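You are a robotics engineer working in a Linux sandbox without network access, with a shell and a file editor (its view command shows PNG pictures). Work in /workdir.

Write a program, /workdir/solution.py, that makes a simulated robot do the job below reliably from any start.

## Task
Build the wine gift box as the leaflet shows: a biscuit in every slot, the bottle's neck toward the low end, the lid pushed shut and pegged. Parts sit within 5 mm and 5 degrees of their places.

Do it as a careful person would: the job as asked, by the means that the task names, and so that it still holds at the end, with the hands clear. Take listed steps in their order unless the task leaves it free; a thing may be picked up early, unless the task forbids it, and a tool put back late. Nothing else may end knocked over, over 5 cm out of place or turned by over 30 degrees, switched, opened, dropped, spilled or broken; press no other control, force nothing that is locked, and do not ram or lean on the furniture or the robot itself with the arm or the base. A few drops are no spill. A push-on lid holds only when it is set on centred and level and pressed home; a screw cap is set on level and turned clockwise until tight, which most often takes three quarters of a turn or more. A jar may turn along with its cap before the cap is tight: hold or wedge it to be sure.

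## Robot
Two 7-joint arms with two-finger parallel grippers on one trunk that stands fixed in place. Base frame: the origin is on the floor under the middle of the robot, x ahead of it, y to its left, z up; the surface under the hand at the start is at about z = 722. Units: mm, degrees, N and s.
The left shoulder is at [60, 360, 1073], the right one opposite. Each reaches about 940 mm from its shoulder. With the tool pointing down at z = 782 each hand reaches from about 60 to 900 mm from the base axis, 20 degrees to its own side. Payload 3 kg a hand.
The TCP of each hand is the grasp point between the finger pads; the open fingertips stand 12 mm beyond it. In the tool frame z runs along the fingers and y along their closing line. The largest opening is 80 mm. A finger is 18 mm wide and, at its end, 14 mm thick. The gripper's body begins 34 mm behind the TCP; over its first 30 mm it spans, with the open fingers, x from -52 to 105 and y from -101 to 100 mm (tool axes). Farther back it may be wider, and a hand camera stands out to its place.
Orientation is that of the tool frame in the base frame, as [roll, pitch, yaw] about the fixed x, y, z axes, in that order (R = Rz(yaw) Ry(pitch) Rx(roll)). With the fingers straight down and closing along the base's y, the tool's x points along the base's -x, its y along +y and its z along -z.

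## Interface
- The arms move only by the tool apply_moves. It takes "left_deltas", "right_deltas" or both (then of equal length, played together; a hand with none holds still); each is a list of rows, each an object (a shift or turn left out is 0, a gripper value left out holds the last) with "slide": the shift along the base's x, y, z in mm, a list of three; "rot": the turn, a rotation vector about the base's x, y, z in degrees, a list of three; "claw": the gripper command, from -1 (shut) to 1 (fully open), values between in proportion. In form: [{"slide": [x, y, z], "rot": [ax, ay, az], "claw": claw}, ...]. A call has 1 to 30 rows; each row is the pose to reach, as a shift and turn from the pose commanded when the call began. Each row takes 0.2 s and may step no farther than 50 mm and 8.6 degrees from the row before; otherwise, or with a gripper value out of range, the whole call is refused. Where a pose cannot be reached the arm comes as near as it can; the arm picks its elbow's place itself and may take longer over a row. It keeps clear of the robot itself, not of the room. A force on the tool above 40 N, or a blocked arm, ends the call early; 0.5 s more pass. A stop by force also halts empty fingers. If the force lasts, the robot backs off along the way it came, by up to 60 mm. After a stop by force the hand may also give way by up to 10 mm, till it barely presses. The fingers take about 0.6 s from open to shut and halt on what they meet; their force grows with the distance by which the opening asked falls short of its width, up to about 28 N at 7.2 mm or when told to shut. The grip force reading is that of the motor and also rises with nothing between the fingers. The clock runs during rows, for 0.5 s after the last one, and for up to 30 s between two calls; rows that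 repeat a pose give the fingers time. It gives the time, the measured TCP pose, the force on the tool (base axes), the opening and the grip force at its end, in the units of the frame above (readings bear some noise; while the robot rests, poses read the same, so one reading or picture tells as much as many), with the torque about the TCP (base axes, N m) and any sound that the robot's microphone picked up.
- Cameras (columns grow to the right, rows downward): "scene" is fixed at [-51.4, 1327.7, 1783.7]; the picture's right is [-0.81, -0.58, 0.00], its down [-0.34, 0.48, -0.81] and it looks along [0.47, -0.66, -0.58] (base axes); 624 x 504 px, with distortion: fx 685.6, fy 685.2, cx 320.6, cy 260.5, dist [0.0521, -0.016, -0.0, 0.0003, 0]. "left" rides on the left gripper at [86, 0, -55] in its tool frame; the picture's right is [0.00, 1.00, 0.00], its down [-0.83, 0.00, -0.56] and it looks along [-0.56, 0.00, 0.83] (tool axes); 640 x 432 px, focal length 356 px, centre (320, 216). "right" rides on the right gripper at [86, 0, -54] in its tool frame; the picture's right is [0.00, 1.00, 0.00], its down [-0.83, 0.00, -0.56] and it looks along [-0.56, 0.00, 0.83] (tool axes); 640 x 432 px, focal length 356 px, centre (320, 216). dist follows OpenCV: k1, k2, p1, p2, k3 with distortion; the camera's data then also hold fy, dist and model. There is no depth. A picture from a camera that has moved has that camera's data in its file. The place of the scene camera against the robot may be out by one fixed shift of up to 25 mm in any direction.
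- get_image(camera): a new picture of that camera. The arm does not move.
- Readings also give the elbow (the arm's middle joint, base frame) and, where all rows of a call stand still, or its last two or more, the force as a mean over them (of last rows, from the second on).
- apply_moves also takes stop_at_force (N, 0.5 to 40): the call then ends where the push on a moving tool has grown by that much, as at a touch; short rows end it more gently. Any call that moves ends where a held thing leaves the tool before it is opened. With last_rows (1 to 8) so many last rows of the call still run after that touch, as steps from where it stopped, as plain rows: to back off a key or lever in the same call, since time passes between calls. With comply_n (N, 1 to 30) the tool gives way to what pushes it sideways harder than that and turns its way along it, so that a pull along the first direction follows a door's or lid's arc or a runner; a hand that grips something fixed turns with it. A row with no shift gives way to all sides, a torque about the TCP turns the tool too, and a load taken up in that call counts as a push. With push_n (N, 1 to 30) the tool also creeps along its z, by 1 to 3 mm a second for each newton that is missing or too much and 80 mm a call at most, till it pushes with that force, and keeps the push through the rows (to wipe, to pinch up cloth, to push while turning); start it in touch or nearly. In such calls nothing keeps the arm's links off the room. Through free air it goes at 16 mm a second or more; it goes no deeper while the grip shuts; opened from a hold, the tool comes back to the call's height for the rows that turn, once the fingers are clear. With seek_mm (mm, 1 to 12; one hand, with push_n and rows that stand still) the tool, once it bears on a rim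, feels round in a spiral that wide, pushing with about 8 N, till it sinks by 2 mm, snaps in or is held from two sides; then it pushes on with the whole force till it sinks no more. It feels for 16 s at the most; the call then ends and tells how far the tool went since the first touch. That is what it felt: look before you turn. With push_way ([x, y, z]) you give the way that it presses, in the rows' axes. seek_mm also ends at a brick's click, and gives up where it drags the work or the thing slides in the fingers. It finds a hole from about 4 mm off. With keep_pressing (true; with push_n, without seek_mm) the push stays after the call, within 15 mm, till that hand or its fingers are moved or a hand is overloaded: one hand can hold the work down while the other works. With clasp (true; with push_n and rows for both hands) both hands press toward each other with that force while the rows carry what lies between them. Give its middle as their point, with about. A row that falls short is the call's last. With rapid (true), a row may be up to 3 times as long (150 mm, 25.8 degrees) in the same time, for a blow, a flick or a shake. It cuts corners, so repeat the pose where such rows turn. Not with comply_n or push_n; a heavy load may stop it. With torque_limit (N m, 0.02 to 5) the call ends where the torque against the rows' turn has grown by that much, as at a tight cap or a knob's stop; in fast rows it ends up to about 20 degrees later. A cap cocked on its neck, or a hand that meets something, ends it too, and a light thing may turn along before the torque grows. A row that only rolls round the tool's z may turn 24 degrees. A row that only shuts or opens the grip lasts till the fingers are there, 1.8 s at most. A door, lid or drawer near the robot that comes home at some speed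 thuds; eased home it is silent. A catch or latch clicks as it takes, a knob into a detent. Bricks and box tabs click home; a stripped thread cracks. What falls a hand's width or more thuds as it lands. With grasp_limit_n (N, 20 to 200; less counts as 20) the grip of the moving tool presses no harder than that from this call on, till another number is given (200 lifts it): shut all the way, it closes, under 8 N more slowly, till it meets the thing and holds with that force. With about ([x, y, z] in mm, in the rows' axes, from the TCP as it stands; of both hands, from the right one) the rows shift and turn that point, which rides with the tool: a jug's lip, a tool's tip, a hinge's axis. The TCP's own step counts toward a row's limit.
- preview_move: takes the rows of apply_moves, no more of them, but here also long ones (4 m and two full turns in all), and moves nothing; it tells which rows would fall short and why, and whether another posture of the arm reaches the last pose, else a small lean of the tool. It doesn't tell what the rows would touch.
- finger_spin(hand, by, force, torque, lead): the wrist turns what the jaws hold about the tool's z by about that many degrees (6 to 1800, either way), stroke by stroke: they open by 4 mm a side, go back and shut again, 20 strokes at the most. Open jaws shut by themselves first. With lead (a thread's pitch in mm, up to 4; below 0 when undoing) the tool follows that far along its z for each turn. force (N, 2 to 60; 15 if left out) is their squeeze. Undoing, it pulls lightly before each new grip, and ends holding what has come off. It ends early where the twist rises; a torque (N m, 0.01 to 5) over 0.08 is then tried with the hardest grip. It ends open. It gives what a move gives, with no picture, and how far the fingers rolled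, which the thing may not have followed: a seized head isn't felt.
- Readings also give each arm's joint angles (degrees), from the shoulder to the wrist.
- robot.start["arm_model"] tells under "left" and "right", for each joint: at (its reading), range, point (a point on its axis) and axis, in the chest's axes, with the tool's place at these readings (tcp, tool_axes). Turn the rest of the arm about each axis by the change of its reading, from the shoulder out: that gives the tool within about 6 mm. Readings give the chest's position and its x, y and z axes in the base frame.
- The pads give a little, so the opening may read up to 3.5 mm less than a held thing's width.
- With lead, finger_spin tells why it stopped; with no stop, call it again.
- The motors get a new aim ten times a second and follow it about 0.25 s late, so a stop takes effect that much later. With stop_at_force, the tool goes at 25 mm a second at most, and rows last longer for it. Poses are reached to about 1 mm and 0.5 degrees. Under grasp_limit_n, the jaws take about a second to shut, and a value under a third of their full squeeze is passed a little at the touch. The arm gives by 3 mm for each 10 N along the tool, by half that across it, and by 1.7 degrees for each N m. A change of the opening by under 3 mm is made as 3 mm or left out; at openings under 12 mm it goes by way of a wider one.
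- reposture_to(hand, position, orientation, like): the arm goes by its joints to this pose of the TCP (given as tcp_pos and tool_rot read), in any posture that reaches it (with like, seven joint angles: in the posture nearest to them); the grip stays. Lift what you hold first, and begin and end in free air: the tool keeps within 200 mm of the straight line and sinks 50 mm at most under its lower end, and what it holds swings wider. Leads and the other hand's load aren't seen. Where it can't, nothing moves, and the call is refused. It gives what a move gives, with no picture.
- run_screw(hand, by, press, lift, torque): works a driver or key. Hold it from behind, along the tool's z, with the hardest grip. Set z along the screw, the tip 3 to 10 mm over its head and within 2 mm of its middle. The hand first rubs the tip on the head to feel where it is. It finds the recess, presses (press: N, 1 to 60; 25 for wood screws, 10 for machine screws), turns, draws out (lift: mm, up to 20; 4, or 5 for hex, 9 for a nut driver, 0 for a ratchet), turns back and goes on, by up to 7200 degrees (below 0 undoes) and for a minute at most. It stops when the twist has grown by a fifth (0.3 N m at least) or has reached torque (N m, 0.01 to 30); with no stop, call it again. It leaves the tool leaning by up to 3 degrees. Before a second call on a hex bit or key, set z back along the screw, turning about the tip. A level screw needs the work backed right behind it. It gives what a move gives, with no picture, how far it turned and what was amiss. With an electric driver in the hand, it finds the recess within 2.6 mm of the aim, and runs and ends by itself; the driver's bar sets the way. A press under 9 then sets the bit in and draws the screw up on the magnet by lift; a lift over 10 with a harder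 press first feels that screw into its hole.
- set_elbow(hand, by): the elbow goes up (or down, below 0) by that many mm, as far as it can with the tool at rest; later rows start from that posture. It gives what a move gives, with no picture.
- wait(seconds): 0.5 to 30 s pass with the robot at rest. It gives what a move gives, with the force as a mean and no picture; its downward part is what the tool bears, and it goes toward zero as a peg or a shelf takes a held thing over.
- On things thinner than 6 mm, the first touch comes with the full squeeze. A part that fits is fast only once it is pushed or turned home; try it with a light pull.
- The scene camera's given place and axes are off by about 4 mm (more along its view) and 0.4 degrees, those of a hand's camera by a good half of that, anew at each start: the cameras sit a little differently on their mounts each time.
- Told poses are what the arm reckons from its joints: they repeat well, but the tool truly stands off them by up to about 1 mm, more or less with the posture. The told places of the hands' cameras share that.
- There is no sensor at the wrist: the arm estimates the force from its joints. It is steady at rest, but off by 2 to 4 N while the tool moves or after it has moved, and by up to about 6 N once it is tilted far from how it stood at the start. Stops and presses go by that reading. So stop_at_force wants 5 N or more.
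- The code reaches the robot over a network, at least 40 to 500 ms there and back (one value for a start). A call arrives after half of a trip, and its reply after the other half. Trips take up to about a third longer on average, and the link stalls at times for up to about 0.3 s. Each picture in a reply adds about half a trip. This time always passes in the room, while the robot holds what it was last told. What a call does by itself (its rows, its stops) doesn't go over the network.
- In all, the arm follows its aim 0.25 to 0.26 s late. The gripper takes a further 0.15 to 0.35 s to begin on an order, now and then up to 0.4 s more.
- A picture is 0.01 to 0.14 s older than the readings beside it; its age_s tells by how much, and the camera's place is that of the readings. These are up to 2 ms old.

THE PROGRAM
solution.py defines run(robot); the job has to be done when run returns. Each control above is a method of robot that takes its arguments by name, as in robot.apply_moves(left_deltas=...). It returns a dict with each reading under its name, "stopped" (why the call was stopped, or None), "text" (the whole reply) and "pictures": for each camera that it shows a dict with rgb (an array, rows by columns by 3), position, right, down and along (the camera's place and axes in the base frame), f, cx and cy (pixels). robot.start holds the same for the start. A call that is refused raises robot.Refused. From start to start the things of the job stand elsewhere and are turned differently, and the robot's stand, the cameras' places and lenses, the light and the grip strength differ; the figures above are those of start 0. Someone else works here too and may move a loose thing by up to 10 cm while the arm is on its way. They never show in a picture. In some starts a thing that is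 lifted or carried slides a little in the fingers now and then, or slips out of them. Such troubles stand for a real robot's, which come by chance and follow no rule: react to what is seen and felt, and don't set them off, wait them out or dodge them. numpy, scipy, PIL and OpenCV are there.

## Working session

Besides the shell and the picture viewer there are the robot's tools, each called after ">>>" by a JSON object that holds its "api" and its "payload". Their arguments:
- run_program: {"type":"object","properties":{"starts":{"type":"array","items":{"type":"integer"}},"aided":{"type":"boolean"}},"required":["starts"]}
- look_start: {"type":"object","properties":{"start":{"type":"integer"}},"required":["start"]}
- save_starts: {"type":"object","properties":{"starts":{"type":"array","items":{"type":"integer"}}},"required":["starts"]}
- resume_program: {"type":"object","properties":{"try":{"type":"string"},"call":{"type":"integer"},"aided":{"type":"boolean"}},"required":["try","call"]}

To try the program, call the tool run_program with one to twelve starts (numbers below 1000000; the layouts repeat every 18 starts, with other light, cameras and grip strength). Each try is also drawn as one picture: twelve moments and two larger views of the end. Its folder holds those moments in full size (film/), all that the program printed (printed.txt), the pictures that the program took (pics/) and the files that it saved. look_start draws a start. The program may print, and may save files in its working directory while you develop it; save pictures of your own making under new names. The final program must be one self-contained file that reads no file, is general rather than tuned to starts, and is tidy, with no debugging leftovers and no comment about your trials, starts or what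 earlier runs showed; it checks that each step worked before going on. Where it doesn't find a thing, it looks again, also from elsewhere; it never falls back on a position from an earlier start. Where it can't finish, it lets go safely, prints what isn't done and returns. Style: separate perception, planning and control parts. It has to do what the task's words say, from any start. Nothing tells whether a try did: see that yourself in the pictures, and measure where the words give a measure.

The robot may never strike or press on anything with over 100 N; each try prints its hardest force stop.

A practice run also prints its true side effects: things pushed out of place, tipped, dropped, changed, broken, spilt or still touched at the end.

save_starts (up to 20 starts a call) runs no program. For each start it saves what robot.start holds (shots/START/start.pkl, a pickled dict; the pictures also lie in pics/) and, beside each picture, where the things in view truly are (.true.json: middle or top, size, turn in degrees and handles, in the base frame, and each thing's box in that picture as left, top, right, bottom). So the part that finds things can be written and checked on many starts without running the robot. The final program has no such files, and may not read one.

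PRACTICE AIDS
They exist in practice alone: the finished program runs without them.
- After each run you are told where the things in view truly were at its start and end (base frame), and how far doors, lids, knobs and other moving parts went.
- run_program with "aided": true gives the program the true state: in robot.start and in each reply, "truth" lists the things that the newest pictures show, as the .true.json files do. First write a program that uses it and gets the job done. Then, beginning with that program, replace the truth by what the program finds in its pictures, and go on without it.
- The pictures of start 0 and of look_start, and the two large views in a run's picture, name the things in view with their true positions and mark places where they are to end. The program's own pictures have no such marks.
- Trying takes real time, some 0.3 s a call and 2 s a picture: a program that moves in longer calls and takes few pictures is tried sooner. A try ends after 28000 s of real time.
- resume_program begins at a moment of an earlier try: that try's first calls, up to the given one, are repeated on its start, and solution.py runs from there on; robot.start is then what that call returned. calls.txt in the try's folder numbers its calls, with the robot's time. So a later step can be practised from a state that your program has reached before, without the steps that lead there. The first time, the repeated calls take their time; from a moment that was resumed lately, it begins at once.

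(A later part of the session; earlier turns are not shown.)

View /tmp/m.png

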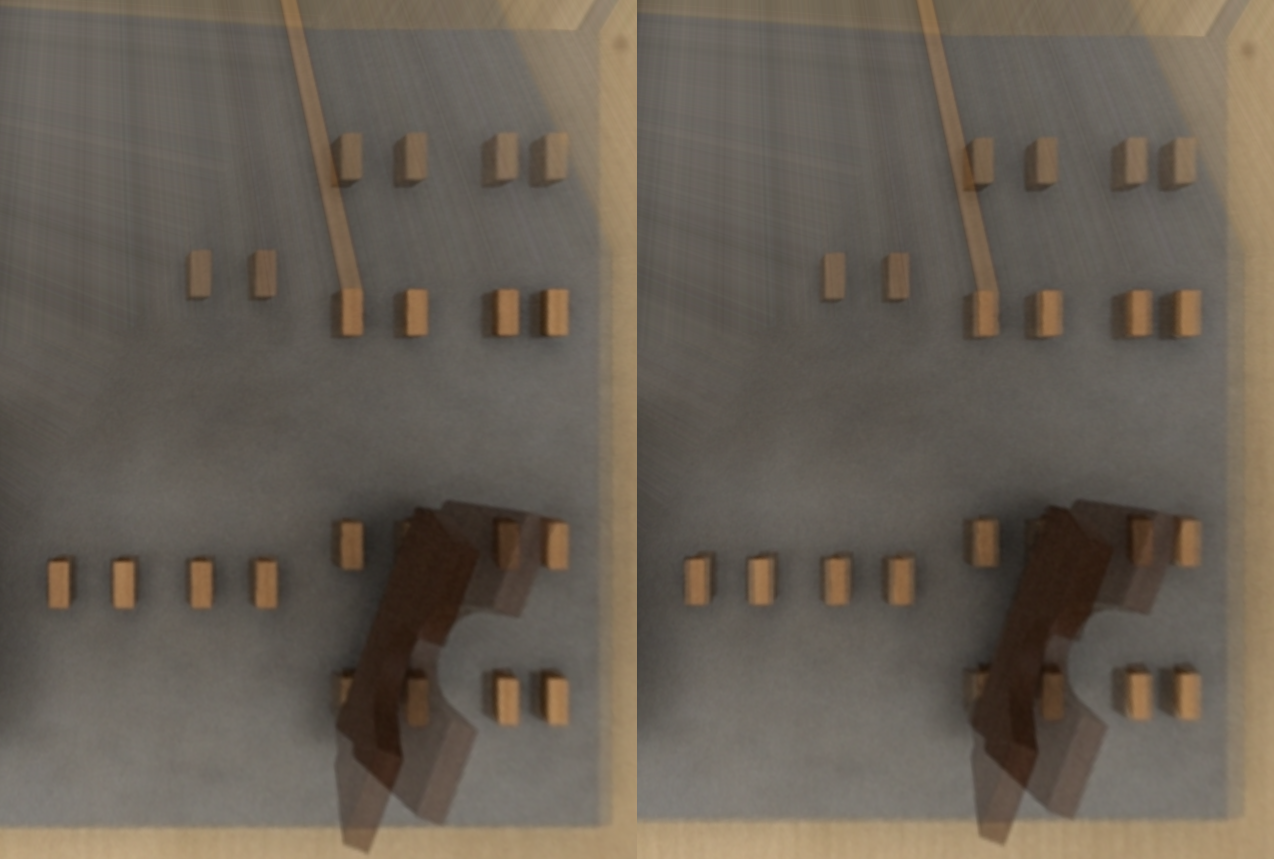

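View /tmp/n.png

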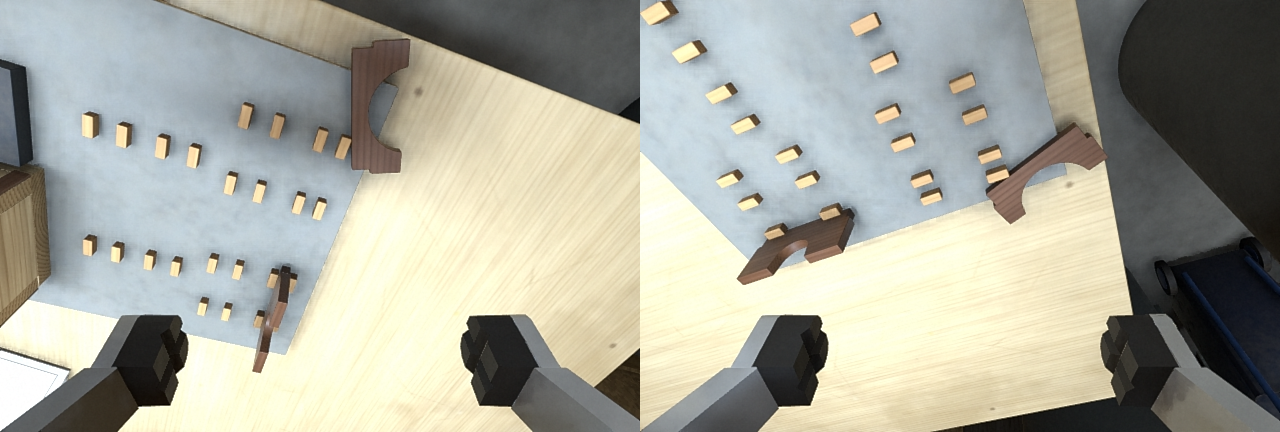

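```bash
cd /workdir; ls; wc -l src/*.py
```

```text
dev
old
pics
runs
shots
solution.py
src
start0
   83 src/a_geometry.py
  303 src/b_shapes.py
  370 src/c_vision.py
  315 src/d_plan.py
  143 src/e_hand.py
  251 src/f_eyes.py
  285 src/g_fitting.py
  209 src/h_job.py
 1959 total
```

```bash
cd /workdir; cat src/a_geometry.py src/b_shapes.py
```

```text
"""Builds the wine gift box: bottom, biscuits, sides, ends, yokes, bottle, lid and peg."""
from contextlib import suppress
from copy import copy, deepcopy
from dataclasses import dataclass
from functools import partial
from itertools import chain, compress, islice, product

import cv2
import numpy as np
from scipy.ndimage import (binary_opening, gaussian_filter, gaussian_filter1d, maximum_filter, maximum_filter1d,
                           uniform_filter1d)
from scipy.optimize import least_squares
from scipy.spatial.transform import Rotation

# ======================================================================================
# Geometry: poses are 4 x 4 matrices, in mm and degrees
# ======================================================================================

X, Y, Z = np.eye(3)
inv = np.linalg.inv
norm = np.linalg.norm


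def pose(x=0.0, y=0.0, z=0.0, roll=0.0, pitch=0.0, yaw=0.0):
    frame = np.eye(4)
    frame[:3, :3] = Rotation.from_euler("xyz", [roll, pitch, yaw], degrees=True).as_matrix()
    frame[:3, 3] = x, y, z
    return frame


def nudge(step):
    """The pose for a shift and a rotation vector."""
    frame = np.eye(4)
    frame[:3, :3] = Rotation.from_rotvec(np.array(step[3:], float), degrees=True).as_matrix()
    frame[:3, 3] = step[:3]
    return frame


def offset(origin, frame):
    """Shift and rotation vector that lead from one pose to another, in the first one's axes."""
    step = inv(origin) @ frame
    return np.r_[step[:3, 3], Rotation.from_matrix(step[:3, :3]).as_rotvec(degrees=True)]


def difference(start, goal):
    """Shift and rotation vector that lead from one pose to another, in the base's axes."""
    turn = Rotation.from_matrix(goal[:3, :3] @ start[:3, :3].T)
    return np.r_[goal[:3, 3] - start[:3, 3], turn.as_rotvec(degrees=True)]


def moved(frame, step):
    """A pose after a shift, and a turn if one is given, in the base's axes."""
    frame = frame.copy()
    frame[:3, 3] += step[:3]
    if len(step) > 3:
        frame[:3, :3] = nudge(step)[:3, :3] @ frame[:3, :3]
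    return frame


def at_height(frame, z):
    return moved(frame, Z * (z - frame[2, 3]))


def place(frame, points):
    return np.asarray(points, float) @ frame[:3, :3].T + frame[:3, 3]


def unit(vectors):
    return vectors / (norm(vectors, axis=-1, keepdims=True) + 1e-12)


def heading(frame):
    return float(np.degrees(np.arctan2(frame[1, 0], frame[0, 0])))


def levelled(frame):
    return pose(*frame[:3, 3], yaw=heading(frame))


def wrapped(angle):
    return (angle + 180.0) % 360.0 - 180.0


# ======================================================================================
# Perception: what the kit's parts look like
# ======================================================================================

BRIGHT, DARK, EITHER = 1, -1, 0


class Shape:
    """A part's visible edges, cut into short pieces, and the blocks that it fills.

    An edge row holds start, end, the normal of its face, the way into that face,
    and whether the face looks brighter or darker than what lies beside it.
    """

    def __init__(self, piece=9.0):
        self.piece = piece
        self.edges = np.zeros((0, 13))
        self.blocks = []
        self.rods = []

    def block(self, x, y, z):
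        self.blocks.append((np.eye(4), *np.array([sorted(x), sorted(y), sorted(z)], float).T))

    def rod(self, start, end, radius, tone=EITHER):
        self.rods.append((np.array(start, float), np.array(end, float), radius, tone))

    def pieces(self, start, end, normal, inward, tone):
        count = max(1, round(norm(np.subtract(end, start)) / self.piece))
        cuts = np.linspace(start, end, count + 1)
        return np.c_[cuts[:-1], cuts[1:], np.tile(np.r_[normal, inward, tone], (count, 1))]

    def line(self, start, end, normal, inward, tone):
        self.edges = np.r_[self.edges, self.pieces(start, end, normal, inward, tone)]

    def face(self, corners, normal, tone=EITHER):
        """The rim of a flat face."""
        corners = np.array(corners, float)
        following = np.roll(corners, -1, axis=0)
        sense = np.sign(np.cross(corners, following).sum(0) @ normal)
        for start, end in zip(corners, following):
            self.line(start, end, normal, sense * unit(np.cross(normal, end - start)), tone)

    def top(self, x, y, z, tone):
        self.face([(x[0], y[0], z), (x[1], y[0], z), (x[1], y[1], z), (x[0], y[1], z)], Z, tone)

    def disc(self, x, y, z, radius, tone):
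        angles = np.radians(np.arange(0, 360, 30))
        self.face([(x + radius * np.cos(a), y + radius * np.sin(a), z) for a in angles], Z, tone)

    def hoop(self, x, radius, inward, tone):
        """The upper part of a ring round the x axis."""
        ring = np.array([(0, np.sin(a), np.cos(a)) for a in np.radians(np.arange(-60, 61, 15 if radius > 10 else 30))])
        for start, end in zip(ring, ring[1:]):
            self.line(x * X + radius * start, x * X + radius * end, unit(start + end), inward, tone)

    def broad_faces(self, half_profile, half_thickness):
        """Both faces of an upright plate whose profile is mirrored in x."""
        profile = [*half_profile, *((-x, z) for x, z in reversed(half_profile) if x)]
        for way in (-1, 1):
            self.face([(x, way * half_thickness, z) for x, z in profile], way * Y)

    def narrow_faces(self, x, y, z):
        """The upright edges of a plate's two narrow faces."""
        for way in (-1, 1):
            for edge, inward in ((y[0], Y), (y[1], -Y)):
                self.line((way * x, edge, z[0]), (way * x, edge, z[1]), way * X, inward, EITHER)

    def lengthwise(self):
        """The shape with only those edges that stay where they are when it slides along x."""
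        shape = copy(self)
        shape.edges = self.edges[norm(self.edges[:, 4:6] - self.edges[:, 1:3], axis=1) < 0.01]
        return shape

    def edges_from(self, eye):
        """All edges, with the outlines that the round parts have from this point."""
        edges = [self.edges]
        for start, end, radius, tone in self.rods:
            axis = unit(end - start)
            toward = eye - start - axis * ((eye - start) @ axis)
            cosine = min(radius / (norm(toward) + 1e-9), 1.0)
            for way in (-1, 1):
                out = cosine * unit(toward) + way * np.sqrt(1 - cosine ** 2) * np.cross(axis, unit(toward))
                edges.append(self.pieces(start + radius * out, end + radius * out, unit(toward), -out, tone))
        return np.concatenate(edges)

    def hull(self, spacing=8.0):
        """Points all over the blocks' surfaces."""
        points = []
        for _, low, high in self.blocks:
            axes = [np.linspace(a, b, int(np.ceil((b - a) / spacing)) + 1) for a, b in zip(low, high)]
            grid = np.stack(np.meshgrid(*axes), -1).reshape(-1, 3)
            points.append(grid[((grid == low) | (grid == high)).any(1)])
        return np.concatenate(points)

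    @property
    def foot(self):
        """How high its frame is over what it stands on."""
        return -min(low[2] for _, low, _ in self.blocks)


class Group:
    """Several posed shapes taken as one, in the frame of a given origin."""

    def __init__(self, bodies, origin):
        self.members = [(shape, inv(origin) @ frame) for shape, frame in bodies]
        self.blocks = [(frame @ own, low, high) for shape, frame in self.members for own, low, high in shape.blocks]

    def edges_from(self, eye):
        rows = []
        for shape, frame in self.members:
            edges, turn = shape.edges_from(place(inv(frame), eye)), frame[:3, :3].T
            rows.append(np.c_[place(frame, edges[:, :3]), place(frame, edges[:, 3:6]),
                              edges[:, 6:9] @ turn, edges[:, 9:12] @ turn, edges[:, 12]])
        return np.concatenate(rows)


def span(half, middle=0.0):
    return middle - half, middle + half


# The box's frame lies in the middle of the bottom's top face, with x toward the low end.
BOARD_THICKNESS, BOTTOM_THICKNESS, RACK_HEIGHT = 12.0, 18.0, 16.0
HALF_LENGTH, HALF_WIDTH, LID_HALF_LENGTH = 143.0, 61.0, 135.0
SIDE_Y, SIDE_SLOT_X, END_X, YOKE_X = 53.5, 85.0, 135.5, 72.0
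RIM_Z, EAR_Z, GROOVE_Z, BISCUIT_Z, SLOT_DEPTH = 90.0, 14.7, (74.8, 82.0), 10.5, 12.5
PIN_LENGTH, PEG_HEAD, PEG_LENGTH, PEG_HOLE = 15.0, 24.0, 33.0, (-50.0, -100.0)


def board_shape():
    shape = Shape(piece=16.0)
    shape.top(span(160), span(400), 0, DARK)
    shape.block(span(160), span(400), (-BOARD_THICKNESS, 0))
    shape.top(span(38, -50), span(130, 5), RACK_HEIGHT, DARK)
    shape.disc(*PEG_HOLE, RACK_HEIGHT, 3.5, DARK)
    shape.block(span(38, -50), span(130, 5), (0, RACK_HEIGHT))
    return shape


def bottom_shape():
    shape = Shape()
    shape.top(span(143), span(61), 0, BRIGHT)
    shape.block(span(143), span(61), (-BOTTOM_THICKNESS, 0))
    shape.narrow_faces(143, span(61), (-BOTTOM_THICKNESS, 0))
    for way in (-1, 1):
        shape.line((way * 143, -61, -BOTTOM_THICKNESS), (way * 143, 61, -BOTTOM_THICKNESS), way * X, Z, EITHER)
        shape.top(span(2.25, way * END_X), span(31.5), 0, DARK)
        for y in (-SIDE_Y, SIDE_Y):
            shape.top(span(31.5, way * SIDE_SLOT_X), span(2.25, y), 0, DARK)
    return shape


def biscuit_rim(along):
    return np.sqrt(39.84 ** 2 - along ** 2) - 28.34


def biscuit_shape():
    shape = Shape()
    xs = np.linspace(-24, 24, 9)
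    rim = np.c_[xs, np.zeros(9), biscuit_rim(xs)]
    for start, end in zip(rim, rim[1:]):
        normal = unit(np.cross(end - start, Y))
        for way in (-1, 1):
            shape.line(start + 2 * way * Y, end + 2 * way * Y, normal, -way * Y, EITHER)
            shape.line(2 * way * Y - start, 2 * way * Y - end, way * Y, normal, EITHER)
    for length, height in ((24, 3.4), (14, 8.9), (4, 11.3)):
        shape.block(span(length), span(2), span(height))
    return shape


def fallen_biscuit_shape():
    """It lies flat, with its length along y."""
    shape = Shape()
    rim = [(way * biscuit_rim(y), way * y, 2) for way in (-1, 1) for y in np.arange(-28, 28, 5.6)]
    shape.face(rim, Z)
    shape.block(span(8), span(18), span(2))
    return shape


def side_shape():
    """The trim is on the -y face."""
    shape = Shape()
    grooves = [(x + dx, y, RIM_Z) for x in (YOKE_X, -YOKE_X) for dx, y in ((5, 7.5), (5, 3.5), (-5, 3.5), (-5, 7.5))]
    shape.face([(-143, -7.5, RIM_Z), (143, -7.5, RIM_Z), (143, 7.5, RIM_Z), *grooves, (-143, 7.5, RIM_Z)], Z, BRIGHT)
    for way in (-1, 1):
        shape.line((way * 143, 7.5, 0), (way * 143, 7.5, GROOVE_Z[0]), Y, -way * X, EITHER)
        shape.line((way * 143, -7.5, 0), (way * 143, -7.5, RIM_Z), way * X, Y, BRIGHT)
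        shape.line((way * 143, 7.5, 0), (way * 143, 7.5, GROOVE_Z[0]), unit(way * X - Y), -Y, EITHER)
        shape.line((way * 143, -10, 0), (way * 143, -10, RIM_Z), unit(-way * X - Y / 4), -way * X, DARK)
        for y, facing in ((-10, way), (-7.5, -way)):
            shape.line((way * 131, y, 0), (way * 131, y, 78), unit(facing * X - Y / 4), way * X, DARK)
        for edge in (-1, 1):
            x = way * YOKE_X + 4.9 * edge
            shape.line((x, 7.5, 18), (x, 7.5, 72), Y, edge * X, EITHER)
    shape.line((-131, -10, 78), (131, -10, 78), -Y, Z, DARK)
    shape.line((-125, -7.5, 0), (125, -7.5, 0), -Y, Z, EITHER)
    shape.line((-143, 7.5, 0), (143, 7.5, 0), Y, Z, EITHER)
    shape.line((-143, 7.5, GROOVE_Z[1]), (143, 7.5, GROOVE_Z[1]), Y, Z, BRIGHT)
    shape.block(span(143), (-7.5, 3.5), (0, RIM_Z))
    shape.block(span(143), (-10, -7.5), (78, RIM_Z))
    for x in ((-143, -77), (-67, 67), (77, 143)):
        shape.block(x, (3.5, 7.5), (0, RIM_Z))
    return shape


def end_shape(height, holed):
    shape = Shape(piece=7.0)
    shape.top(span(45.5), span(7.5), height, BRIGHT)
    shape.broad_faces([(45.5, 0), (45.5, height)], 7.5)
    shape.narrow_faces(45.5, span(7.5), (0, height))
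    shape.block(span(45.5), span(7.5), (0, height))
    if holed:
        shape.disc(0, 0, height, 3.75, DARK)
    return shape


def yoke_shape(height, horn, radius, floor):
    shape = Shape(piece=6.0)
    cradle = [(radius * np.sin(a), floor + radius * (1 - np.cos(a))) for a in np.radians([75, 60, 45, 30, 15, 0])]
    shape.broad_faces([(0, 0), (45.2, 0), (45.2, EAR_Z), (49.2, EAR_Z), (49.2, height), (horn, height), *cradle], 4.5)
    shape.narrow_faces(49.2, span(4.4), (EAR_Z + 2, height))
    for way in (-1, 1):
        shape.top((way * horn, way * 49.2), span(4.4), height, EITHER)
        shape.block((way * horn, way * 49.2), span(4.4), (EAR_Z, height))
    shape.block(span(45.2), span(4.4), (0, floor))
    return shape


def bottle_shape():
    """The neck points along x."""
    shape = Shape(piece=12.0)
    shape.rod((-115, 0, 0), (22, 0, 0), 28.5)
    shape.rod((64, 0, 0), (118, 0, 0), 13.2)
    shape.hoop(-82, 28.5, X, BRIGHT)
    shape.hoop(-11, 28.5, -X, BRIGHT)
    shape.hoop(82, 13.2, X, EITHER)
    for width, height in ((20, 20), (27, 8), (8, 27)):
        shape.block((-120, 30), span(width), span(height))
    shape.block((30, 120), span(9), span(9))
    return shape


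def lid_shape():
    shape = Shape(piece=10.0)
    shape.line((135, -49.5, 6), (135, 49.5, 6), Z, -X, EITHER)
    shape.line((-135, -49.5, 6), (-135, 49.5, 6), Z, X, BRIGHT)
    for way in (-1, 1):
        shape.line((-135, way * 49.5, 6), (135, way * 49.5, 6), Z, -way * Y, BRIGHT)
    shape.disc(127.5, 0, 6, 4, DARK)
    shape.top(span(34, 45), span(8), 22, DARK)
    shape.block(span(135), span(49.5), (0, 6))
    shape.block(span(35, 45), span(9), (6, 22))
    return shape


def peg_shape():
    shape = Shape(piece=4.0)
    shape.rod((0, 0, PIN_LENGTH + 1), (0, 0, PEG_LENGTH - 3), 7.9)
    shape.rod((0, 0, 2), (0, 0, PIN_LENGTH - 1), 2.75)
    shape.disc(0, 0, PEG_LENGTH, 6.2, EITHER)
    shape.block(span(5.5), span(5.5), (PIN_LENGTH, PEG_LENGTH))
    shape.block(span(1.9), span(1.9), (0, PIN_LENGTH))
    return shape


def fallen_peg_shape():
    """It lies on its head, with the pin along x."""
    shape = Shape(piece=4.0)
    shape.rod((-6, 0, 0), (8, 0, 0), 7.9)
    shape.rod((11, 0, 0), (23, 0, 0), 2.75)
    shape.hoop(-9, 6.2, X, EITHER)
    shape.hoop(9, 7.9, -X, EITHER)
    shape.block(span(7), span(4), span(7.9))
    return shape


def hand_shape(gap, margin=0.0):
    """Fingers, body, camera and wrist in the tool's frame."""
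    shape = Shape()
    for way in (-1, 1):
        for z, thickness in (((-9, 12 + margin), 14.5), ((-17, -9), 21), ((-34, -17), 26.5)):
            shape.block(span(9 + margin), (way * (gap / 2 - margin / 2), way * (gap / 2 + thickness + margin)), z)
    shape.block(span(23), span(101), (-70, -32))
    shape.block(span(32), span(101), (-115, -70))
    shape.block((-53, -23), span(18), (-85, -32))
    shape.block((55, 106), span(19), (-100, -32))
    shape.block(span(60), span(60), (-270, -115))
    return shape


def pad_shape(y):
    """The line where a finger's dark pad meets its pale body, in the tool's frame."""
    shape = Shape(piece=3.0)
    shape.line((8, y, 10.5), (8, y, -1.5), X, -np.sign(y) * Y, DARK)
    return shape


BOARD, BOTTOM, BISCUIT, SIDE = board_shape(), bottom_shape(), biscuit_shape(), side_shape()
TALL_END, LOW_END = end_shape(RIM_Z, False), end_shape(74, True)
BODY_YOKE, NECK_YOKE = yoke_shape(39.5, 31.7, 30, 11.6), yoke_shape(54.5, 17.8, 15.3, 27.5)
BOTTLE, LID, PEG = bottle_shape(), lid_shape(), peg_shape()
FALLEN_BISCUIT, FALLEN_PEG = fallen_biscuit_shape(), fallen_peg_shape()
```

```bash
cd /workdir; cat src/c_vision.py
```

```text
# ======================================================================================
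# Perception: fitting shapes to pictures
# ======================================================================================

PROFILE_STEP = 0.5


def camera_pose(picture):
    frame = np.eye(4)
    axes = np.array([picture["right"], picture["down"], picture["along"]], float).T
    frame[:3, :3] = Rotation.from_matrix(axes).as_matrix()
    frame[:3, 3] = picture["position"]
    return frame


class View:
    """A hand camera's picture, with the tool's pose, the camera's mount on it and the hands that block the sight."""

    def __init__(self, picture, tool, mount, hands):
        self.rgb = np.asarray(picture["rgb"], np.float32)
        self.focal = np.array([picture["f"], picture.get("fy", picture["f"])])
        self.centre = np.array([picture["cx"], picture["cy"]]) - 0.5
        self.lens = np.asarray(picture.get("dist", np.zeros(5)), float)
        self.tool, self.mount, self.hands = tool, mount, hands

    @property
    def camera(self):
        return self.tool @ self.mount

    def project(self, points):
        local = place(inv(self.camera), points)
        flat = local[..., :2] / np.maximum(local[..., 2:], 1.0)
        square = np.minimum((flat ** 2).sum(-1, keepdims=True), 2.0)
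        return flat * (1 + self.lens[0] * square + self.lens[1] * square ** 2) * self.focal + self.centre

    def ray(self, pixel):
        flat = (np.asarray(pixel, float) - self.centre) / self.focal
        square = flat @ flat
        flat = flat / (1 + self.lens[0] * square + self.lens[1] * square ** 2)
        return unit(self.camera[:3, :3] @ np.r_[flat, 1.0])

    def shows(self, points, border=3):
        pixels = self.project(points)
        ahead = place(inv(self.camera), points)[..., 2] > 15
        return ahead & ((pixels > border) & (pixels < np.array(self.rgb.shape[1::-1]) - border)).all(-1)

    def colours(self, pixels):
        grid = pixels.reshape(-1, pixels.shape[-2], 2).astype(np.float32)
        values = cv2.remap(self.rgb, grid, None, cv2.INTER_LINEAR, borderMode=cv2.BORDER_REPLICATE)
        return values.reshape(*pixels.shape[:-1], 3)

    def tinted(self):
        """The view with a picture of how brown things are, whatever light or shade they are in."""
        view = copy(self)
        red, _, blue = np.moveaxis(cv2.GaussianBlur(self.rgb, (0, 0), 0.7) + 12, -1, 0)
        view.rgb = np.dstack([100 * red / blue] * 3)
        return view

    def hidden(self, points, bodies):
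        """Which points lie behind a hand or one of these (shape, pose) bodies."""
        covered = np.zeros(len(points), bool)
        for shape, frame in [*bodies, *self.hands]:
            for own, low, high in shape.blocks:
                back = inv(frame @ own)
                eye = place(back, self.camera[:3, 3])
                sight = place(back, points) - eye + 1e-9
                near, far = (low + 0.3 - eye) / sight, (high - 0.3 - eye) / sight
                enters, leaves = np.minimum(near, far).max(1), np.maximum(near, far).min(1)
                covered |= (enters < leaves) & (enters < 1) & (enters > 0)
        return covered


class Probe:
    """How sharply a picture changes across each visible edge piece of a posed shape."""

    def __init__(self, view, shape, frame, others, spread):
        eye = place(inv(frame), view.camera[:3, 3])
        edges = shape.edges_from(eye)
        ends = place(frame, edges[:, :6].reshape(-1, 3))
        seen = view.shows(ends) & ~view.hidden(ends, [*others, (shape, frame)])
        facing = (unit(eye - edges[:, :3]) * edges[:, 6:9]).sum(1) > 0.2
        long_enough = norm(np.diff(view.project(ends).reshape(-1, 2, 2), axis=1)[:, 0], axis=1) > 2
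        edges = edges[seen.reshape(-1, 2).all(1) & facing & long_enough]
        self.view, self.count = view, len(edges)
        if not self.count:
            return
        self.points = (edges[:, :3] + edges[:, 3:6]) / 2
        self.pixels = view.project(place(frame, self.points))
        dots = view.project(place(frame, np.linspace(edges[:, :3], edges[:, 3:6], 11, axis=1)[:, 1:-1]))
        normals = unit(dots[:, -1] - dots[:, 0]) @ np.array([[0, 1], [-1, 0]])
        inward = view.project(place(frame, self.points + 0.2 * edges[:, 9:12])) - self.pixels
        self.normals = normals * np.sign((normals * inward).sum(1))[:, None]
        self.rates = np.stack([self.shift(frame @ nudge(0.01 * step)) / 0.01 for step in np.eye(6)], 1)
        self.reach = int(min(np.max(np.abs(self.rates) @ spread) + 5, 70))
        self.steps = np.arange(-self.reach, self.reach + 0.1, PROFILE_STEP)
        across = self.steps[None, None, :, None] * self.normals[:, None, None]
        colours = view.colours(dots[:, :, None] + across).mean(1)
        slope = gaussian_filter1d(colours, 1.4, axis=1, order=1, mode="nearest") / PROFILE_STEP
        tone, grey = edges[:, 12:], slope.mean(2)
        change = np.hypot(grey, 1.5 * norm(slope - grey[..., None], axis=2))
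        self.slope = np.where(tone == EITHER, change, np.maximum(tone * grey, 0))
        contrast = self.slope / (uniform_filter1d(colours.mean(2), 13, axis=1) + 25)
        self.strength = contrast ** 2 / (contrast ** 2 + 0.035 ** 2)

    def shift(self, frame):
        """How far each piece moves across itself in the picture when the shape takes this pose."""
        return ((self.view.project(place(frame, self.points)) - self.pixels) * self.normals).sum(1)

    def peaks(self):
        inner = self.slope[:, 1:-1]
        tops = (inner >= self.slope[:, :-2]) & (inner > self.slope[:, 2:])
        return np.pad(tops, ((0, 0), (1, 1))) * self.strength

    def scores(self, steps, cell):
        """The edge strength that the shape gathers after each of these small steps."""
        peaks = self.peaks()
        widths = np.round(norm(self.rates * cell, axis=1) / 2 / PROFILE_STEP).astype(int)
        total = np.zeros(len(steps), np.float32)
        for row, rate, width in zip(peaks, self.rates, widths):
            row = gaussian_filter1d(maximum_filter1d(row, 2 * width + 3), 1.0)
            total += np.interp(steps @ rate, self.steps, row, left=0, right=0)
        return total

    def nearest(self, window):
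        """For each piece the place of the best edge within the window, and that edge's strength."""
        worth = self.peaks() * np.exp(-0.5 * (self.steps / (0.7 * window)) ** 2) * (np.abs(self.steps) <= window)
        rows, best = np.arange(self.count), np.clip(worth.argmax(1), 1, len(self.steps) - 2)
        before, top, after = (self.slope[rows, best + k] for k in (-1, 0, 1))
        fraction = np.clip(0.5 * (before - after) / np.minimum(before - 2 * top + after, -1e-6), -1, 1)
        return self.steps[best] + fraction * PROFILE_STEP, self.strength[rows, best] * (worth.max(1) > 0)


@dataclass
class Fit:
    frame: np.ndarray
    visible: int = 0
    matched: float = 0.0
    marks: tuple = ()

    @property
    def support(self):
        """The share of the visible edge pieces that the picture bears out."""
        return self.matched / max(self.visible, 1)

    def good(self, support=0.5, pieces=8):
        return bool(self.support >= support and self.matched >= pieces)


def merit(fit):
    return fit.matched * fit.support


def probes_of(views, shape, frame, others, spread):
    probes = [Probe(view, shape, frame, others, spread) for view in views]
    return [probe for probe in probes if probe.count]


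def best_step(probes, spread, cells=40000):
    """Searches the poses within the spread, first coarsely and then finely, for the best edge score."""
    rates = np.percentile(np.abs(np.concatenate([probe.rates for probe in probes])), 90, axis=0)
    best, extent = np.zeros(6), np.array(spread, float)
    for _ in range(2):
        grain = 0.7
        while np.prod(2 * np.round(extent * rates / grain) + 1) > cells:
            grain *= 1.15
        halves = np.round(extent * rates / grain).astype(int)
        cell = np.where(halves > 0, extent / np.maximum(halves, 1), 0)
        axes = [middle + size * np.arange(-half, half + 1) for middle, size, half in zip(best, cell, halves)]
        steps = np.stack(np.meshgrid(*axes, indexing="ij"), -1).reshape(-1, 6)
        score = sum(probe.scores(steps, cell) for probe in probes)
        score = score - 0.02 * score.max() * ((steps / (spread + 1e-6)) ** 2).sum(1)
        best = steps[score.argmax()]
        if grain < 1:
            break
        extent = np.minimum(extent, 2 * grain / (rates + 1e-6))
    return best


def fit_shape(views, shape, guess, spread, others=(), pivot=np.eye(4)):
    """Finds a shape's pose near a guess; spread bounds the shift and turn about the pivot, in its axes."""
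    spread = np.array(spread, float)
    shape = Group([(shape, np.eye(4))], pivot)
    guess = guess @ pivot
    probes = probes_of(views, shape, guess, others, spread)
    if not probes:
        return Fit(guess @ inv(pivot))
    frame = guess @ nudge(best_step(probes, spread))
    prior = np.diag(1 / (0.5 * spread + 1e-4) ** 2)
    for window in (3.0, 2.0, 1.5, 1.5):
        probes = probes_of(views, shape, frame, others, np.zeros(6))
        if not probes:
            return Fit(guess @ inv(pivot))
        found = [probe.nearest(window) for probe in probes]
        misses, strengths = (np.concatenate(part) for part in zip(*found))
        rates = np.concatenate([probe.rates for probe in probes])
        step = np.zeros(6)
        for _ in range(6):
            left = misses - rates @ step
            weights = strengths / (1 + (left / (0.3 * window)) ** 2) ** 2 / 0.6 ** 2
            information = rates.T @ (weights[:, None] * rates) + prior
            step = np.linalg.solve(information, rates.T @ (weights * misses) - prior @ offset(guess, frame))
        frame = frame @ nudge(step)
    marks = [(probe.view, place(pivot, probe.points), probe.pixels + miss[:, None] * probe.normals,
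              probe.normals, strength) for probe, (miss, strength) in zip(probes, found)]
    matched = (np.minimum(2 * strengths, 1) * (np.abs(left) < 1.0)).sum()
    return Fit(frame @ inv(pivot), len(misses), matched, marks)


def calibrate(mount, fits):
    """The camera's mount, and the pose of a level thing, that best explain its edges as seen from many sides."""
    frame = levelled(fits[0].frame)

    def unpack(values):
        return mount @ nudge(values[:6]), frame @ pose(*values[6:9], yaw=values[9])

    def misses(values):
        trial, thing = unpack(values)
        errors = [values[:3] / 10, values[3:6] / 2]
        for view, points, pixels, normals, strengths in (mark for fit in fits for mark in fit.marks):
            view.mount = trial
            errors.append(((view.project(place(thing, points)) - pixels) * normals).sum(1) * strengths)
        return np.concatenate(errors)

    return unpack(least_squares(misses, np.zeros(10), loss="soft_l1", f_scale=0.5).x)


def centred_on_fingers(view, gap):
    """The camera's mount, shifted sideways so that the fingers are where the picture shows them."""
    view = copy(view)
    view.hands = []
    fits = [fit_shape([view], pad_shape(way * (gap / 2 + 9.8)), view.tool, (0, 4, 0, 0, 0, 0)) for way in (-1, 1)]
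    shift = np.mean([offset(view.tool, fit.frame)[1] for fit in fits])
    log("   fingers", np.array([(offset(view.tool, fit.frame)[1], fit.matched) for fit in fits]).ravel())  #D
    return pose(y=-shift) @ view.mount if all(fit.good(0.7, 3) for fit in fits) else view.mount


# ======================================================================================
# Perception: searching far and wide
# ======================================================================================

DIRECTIONS = 16


def edge_maps(view, xs, ys, z):
    """For each direction, how clearly a picture brightens that way on a level plane."""
    fine = [np.linspace(axis[0], axis[-1], 2 * len(axis) - 1) for axis in (xs, ys)]
    points = np.stack([*np.meshgrid(*fine, indexing="ij"), np.full((len(fine[0]), len(fine[1])), z)], -1)
    shade = gaussian_filter(np.log(view.colours(view.project(points)).mean(-1) + 25), 0.8)
    along_x, along_y = np.gradient(shade)
    square = along_x ** 2 + along_y ** 2
    strength = view.shows(points, 8) * square / (square + 0.04 ** 2)
    angle = np.degrees(np.arctan2(along_y, along_x))
    layers = (strength * (np.abs(wrapped(angle - 360 * k / DIRECTIONS)) < 20) for k in range(DIRECTIONS))
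    return np.array([cv2.dilate(layer.astype(np.float32), np.ones((3, 3)))[::2, ::2] for layer in layers])


def edge_ways(edges, sight):
    """The direction that leads across each edge into its face, as seen along the sight on a level plane."""
    along, inward = (vectors[:, :2] - np.outer(vectors[:, 2], sight[:2] / sight[2])
                     for vectors in (edges[:, 3:6] - edges[:, :3], edges[:, 9:12]))
    across = along @ np.array([[0, 1], [-1, 0]])
    across *= np.where((across * inward).sum(1) < 0, -1, 1)[:, None]
    return np.round(np.arctan2(across[:, 1], across[:, 0]) * DIRECTIONS / (2 * np.pi)).astype(int)


def candidates(views, shape, middle, radius, cell, count, tops_only=False):
    """The level poses round a point and as high as it, at any heading, where the shape's flatter edges fit best."""
    edges = shape.edges_from(1000 * Z)
    edges = edges[edges[:, 8] > 0.75 if tops_only else np.abs(unit(edges[:, 3:6] - edges[:, :3])[:, 2]) < 0.65]
    edges = edges[::len(edges) // 110 + 1]
    levels = 2 * np.round((edges[:, 2] + edges[:, 5]) / 4)
    extent = norm(edges[:, :2] + edges[:, 3:5], axis=1).max() / 2
    inner, border = int(radius / cell), int(extent / cell) + 2
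    xs, ys = (centre + cell * np.arange(-inner - border, inner + border + 1) for centre in middle[:2])
    maps = [{level: edge_maps(view, xs, ys, middle[2] + level) for level in set(levels)} for view in views]
    size, found = 2 * inner + 1, []
    for yaw in np.arange(0, 360, min(6.0, np.degrees(1.3 * cell / extent))):
        turned = place(pose(yaw=yaw), edges[:, :12].reshape(-1, 3)).reshape(-1, 12)
        cells = border + np.round((turned[:, :2] + turned[:, 3:5]) / 2 / cell).astype(int)
        score = np.zeros((size, size), np.float32)
        for view, layers in zip(views, maps):
            sight = unit(middle - view.camera[:3, 3])
            pieces = zip(cells, edge_ways(turned, sight), levels, edges[:, 12])
            for (i, j), way, level, tone in compress(pieces, turned[:, 6:9] @ sight < -0.2):
                bright, dark = (layers[level][(way + turn) % DIRECTIONS, i:i + size, j:j + size]
                                for turn in (0, DIRECTIONS // 2))
                score += bright if tone == BRIGHT else dark if tone == DARK else np.maximum(bright, dark)
        tops = np.argwhere((score == maximum_filter(score, 9)) & (score > 0.6 * score.max()))
        found += sorted((score[i, j], xs[border + i], ys[border + j], yaw) for i, j in tops)[-20:]
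    chosen = []
    for _, x, y, yaw in sorted(found, reverse=True):
        if len(chosen) < count and all(np.hypot(x - u, y - v) > 3 * cell or abs(wrapped(yaw - w)) > 15
                                       for u, v, w in chosen):
            chosen.append((x, y, yaw))
    return [pose(x, y, middle[2], yaw=yaw) for x, y, yaw in chosen]


def best_fit(views, shape, guesses, spread, others=(), pivot=np.eye(4)):
    fits = [fit_shape(views, shape, guess, spread, others, pivot) for guess in guesses]
    return max(fits, key=merit, default=Fit(np.eye(4)))


def track(views, shape, guess, spread, wider, wide_spread, others=(), pivot=np.eye(4)):
    """Fits a shape close to the guess, unless a search round the wider guesses explains the pictures clearly better."""
    close = fit_shape(views, shape, guess, spread, others, pivot)
    if close.good(0.8):
        return close
    wide = best_fit(views, shape, wider, wide_spread, others, pivot)
    return wide if merit(wide) > 1.25 * merit(close) + 2 and wide.support > close.support + 0.1 else close


def patches(view, mask, z, areas, longest):
    """The pose at this height, along its length, of each patch of a mask that has a fitting size, and its pixels."""
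    count, labels = cv2.connectedComponents(mask.astype(np.uint8))
    eye = view.camera[:3, 3]
    for patch in (labels == label for label in range(1, count)):
        pixels = np.argwhere(patch)[:, ::-1]
        middle = pixels.mean(0)
        rays = np.array([view.ray(middle + step) for step in (0, np.linalg.svd(pixels - middle, False)[2][0])])
        spot, ahead = eye + rays * (z - eye[2]) / np.minimum(rays[:, 2:], -1e-3)
        scale = norm(spot - eye) * (rays[0] @ view.camera[:3, 2]) ** 1.5 / view.focal[0]
        if areas[0] < len(pixels) * scale ** 2 < areas[1] and np.ptp(pixels, axis=0).max() * scale < longest:
            if norm(spot - eye) < 600:
                yield pose(*spot, yaw=np.degrees(np.arctan2(*(ahead - spot)[1::-1]))), patch


def brown_spots(view, heights, known):
    """The poses at these heights of the picture's brown spots of about a biscuit's size, but for the known biscuits."""
    tint = view.tinted().rgb[..., 0].copy()
    for frame in known:
        if view.shows(frame[:3, 3], -40):
            outline = cv2.convexHull(view.project(place(frame, BISCUIT.edges[:, :3])).astype(np.int32))
            cv2.fillConvexPoly(tint, outline, 0)
            cv2.polylines(tint, [outline], True, 0, 3)
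    masks = (binary_opening(tint > level, np.ones((3, 3))) for level in (145, 162, 180))
    return [spot for mask in masks for z in heights for spot, _ in patches(view, mask, z, (150, 1300), 75)]


def red_spots(view, z):
    """The points at this height behind the picture's orange-red spots of about the peg's size."""
    red, green, blue = np.moveaxis(cv2.GaussianBlur(view.rgb, (0, 0), 1.0) + 4, -1, 0)
    mask = (red > 1.45 * green) & (red > green + 25) & (red - green > 0.74 * (red - blue))
    return [spot[:3, 3] for spot, patch in patches(view, mask, z, (80, 800), 60)
            if np.median((red / green)[patch]) < 3.3]


def biscuit_fits(views, middle, surfaces, known, others):
    """The best fits of a standing and of a lying biscuit to the brown spots round a point."""
    def spots(shape, yaw):
        heights = np.add(surfaces, shape.foot)
        return [spot @ pose(yaw=yaw) for view in views for spot in brown_spots(view, heights, known)
                if norm(spot[:2, 3] - middle[:2]) < 130]

    both = [*views, *(view.tinted() for view in views)]
    return (best_fit(both, BISCUIT, spots(BISCUIT, 0), (8, 6, 7, 3, 2, 12), others),
            best_fit(both, FALLEN_BISCUIT, spots(FALLEN_BISCUIT, 90), (5, 5, 3, 3, 3, 12), others))


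def peg_fits(views, middle, surfaces, others):
    """The best fits of a standing and of a lying peg to the red spots round a point."""
    def heads(height):
        return [spot for z in surfaces for view in views for spot in red_spots(view, z + height)
                if norm(spot[:2] - middle[:2]) < 60]

    standing = [pose(*(spot - PEG_HEAD * Z)) for spot in heads(PEG_HEAD)]
    lying = [pose(*spot, yaw=yaw) for spot in heads(FALLEN_PEG.foot) for yaw in range(0, 360, 30)]
    return (best_fit(views, PEG, standing, (5, 5, 4, 0, 0, 0), others),
            best_fit(views, FALLEN_PEG, lying, (5, 5, 2, 0, 0, 18), others))
```

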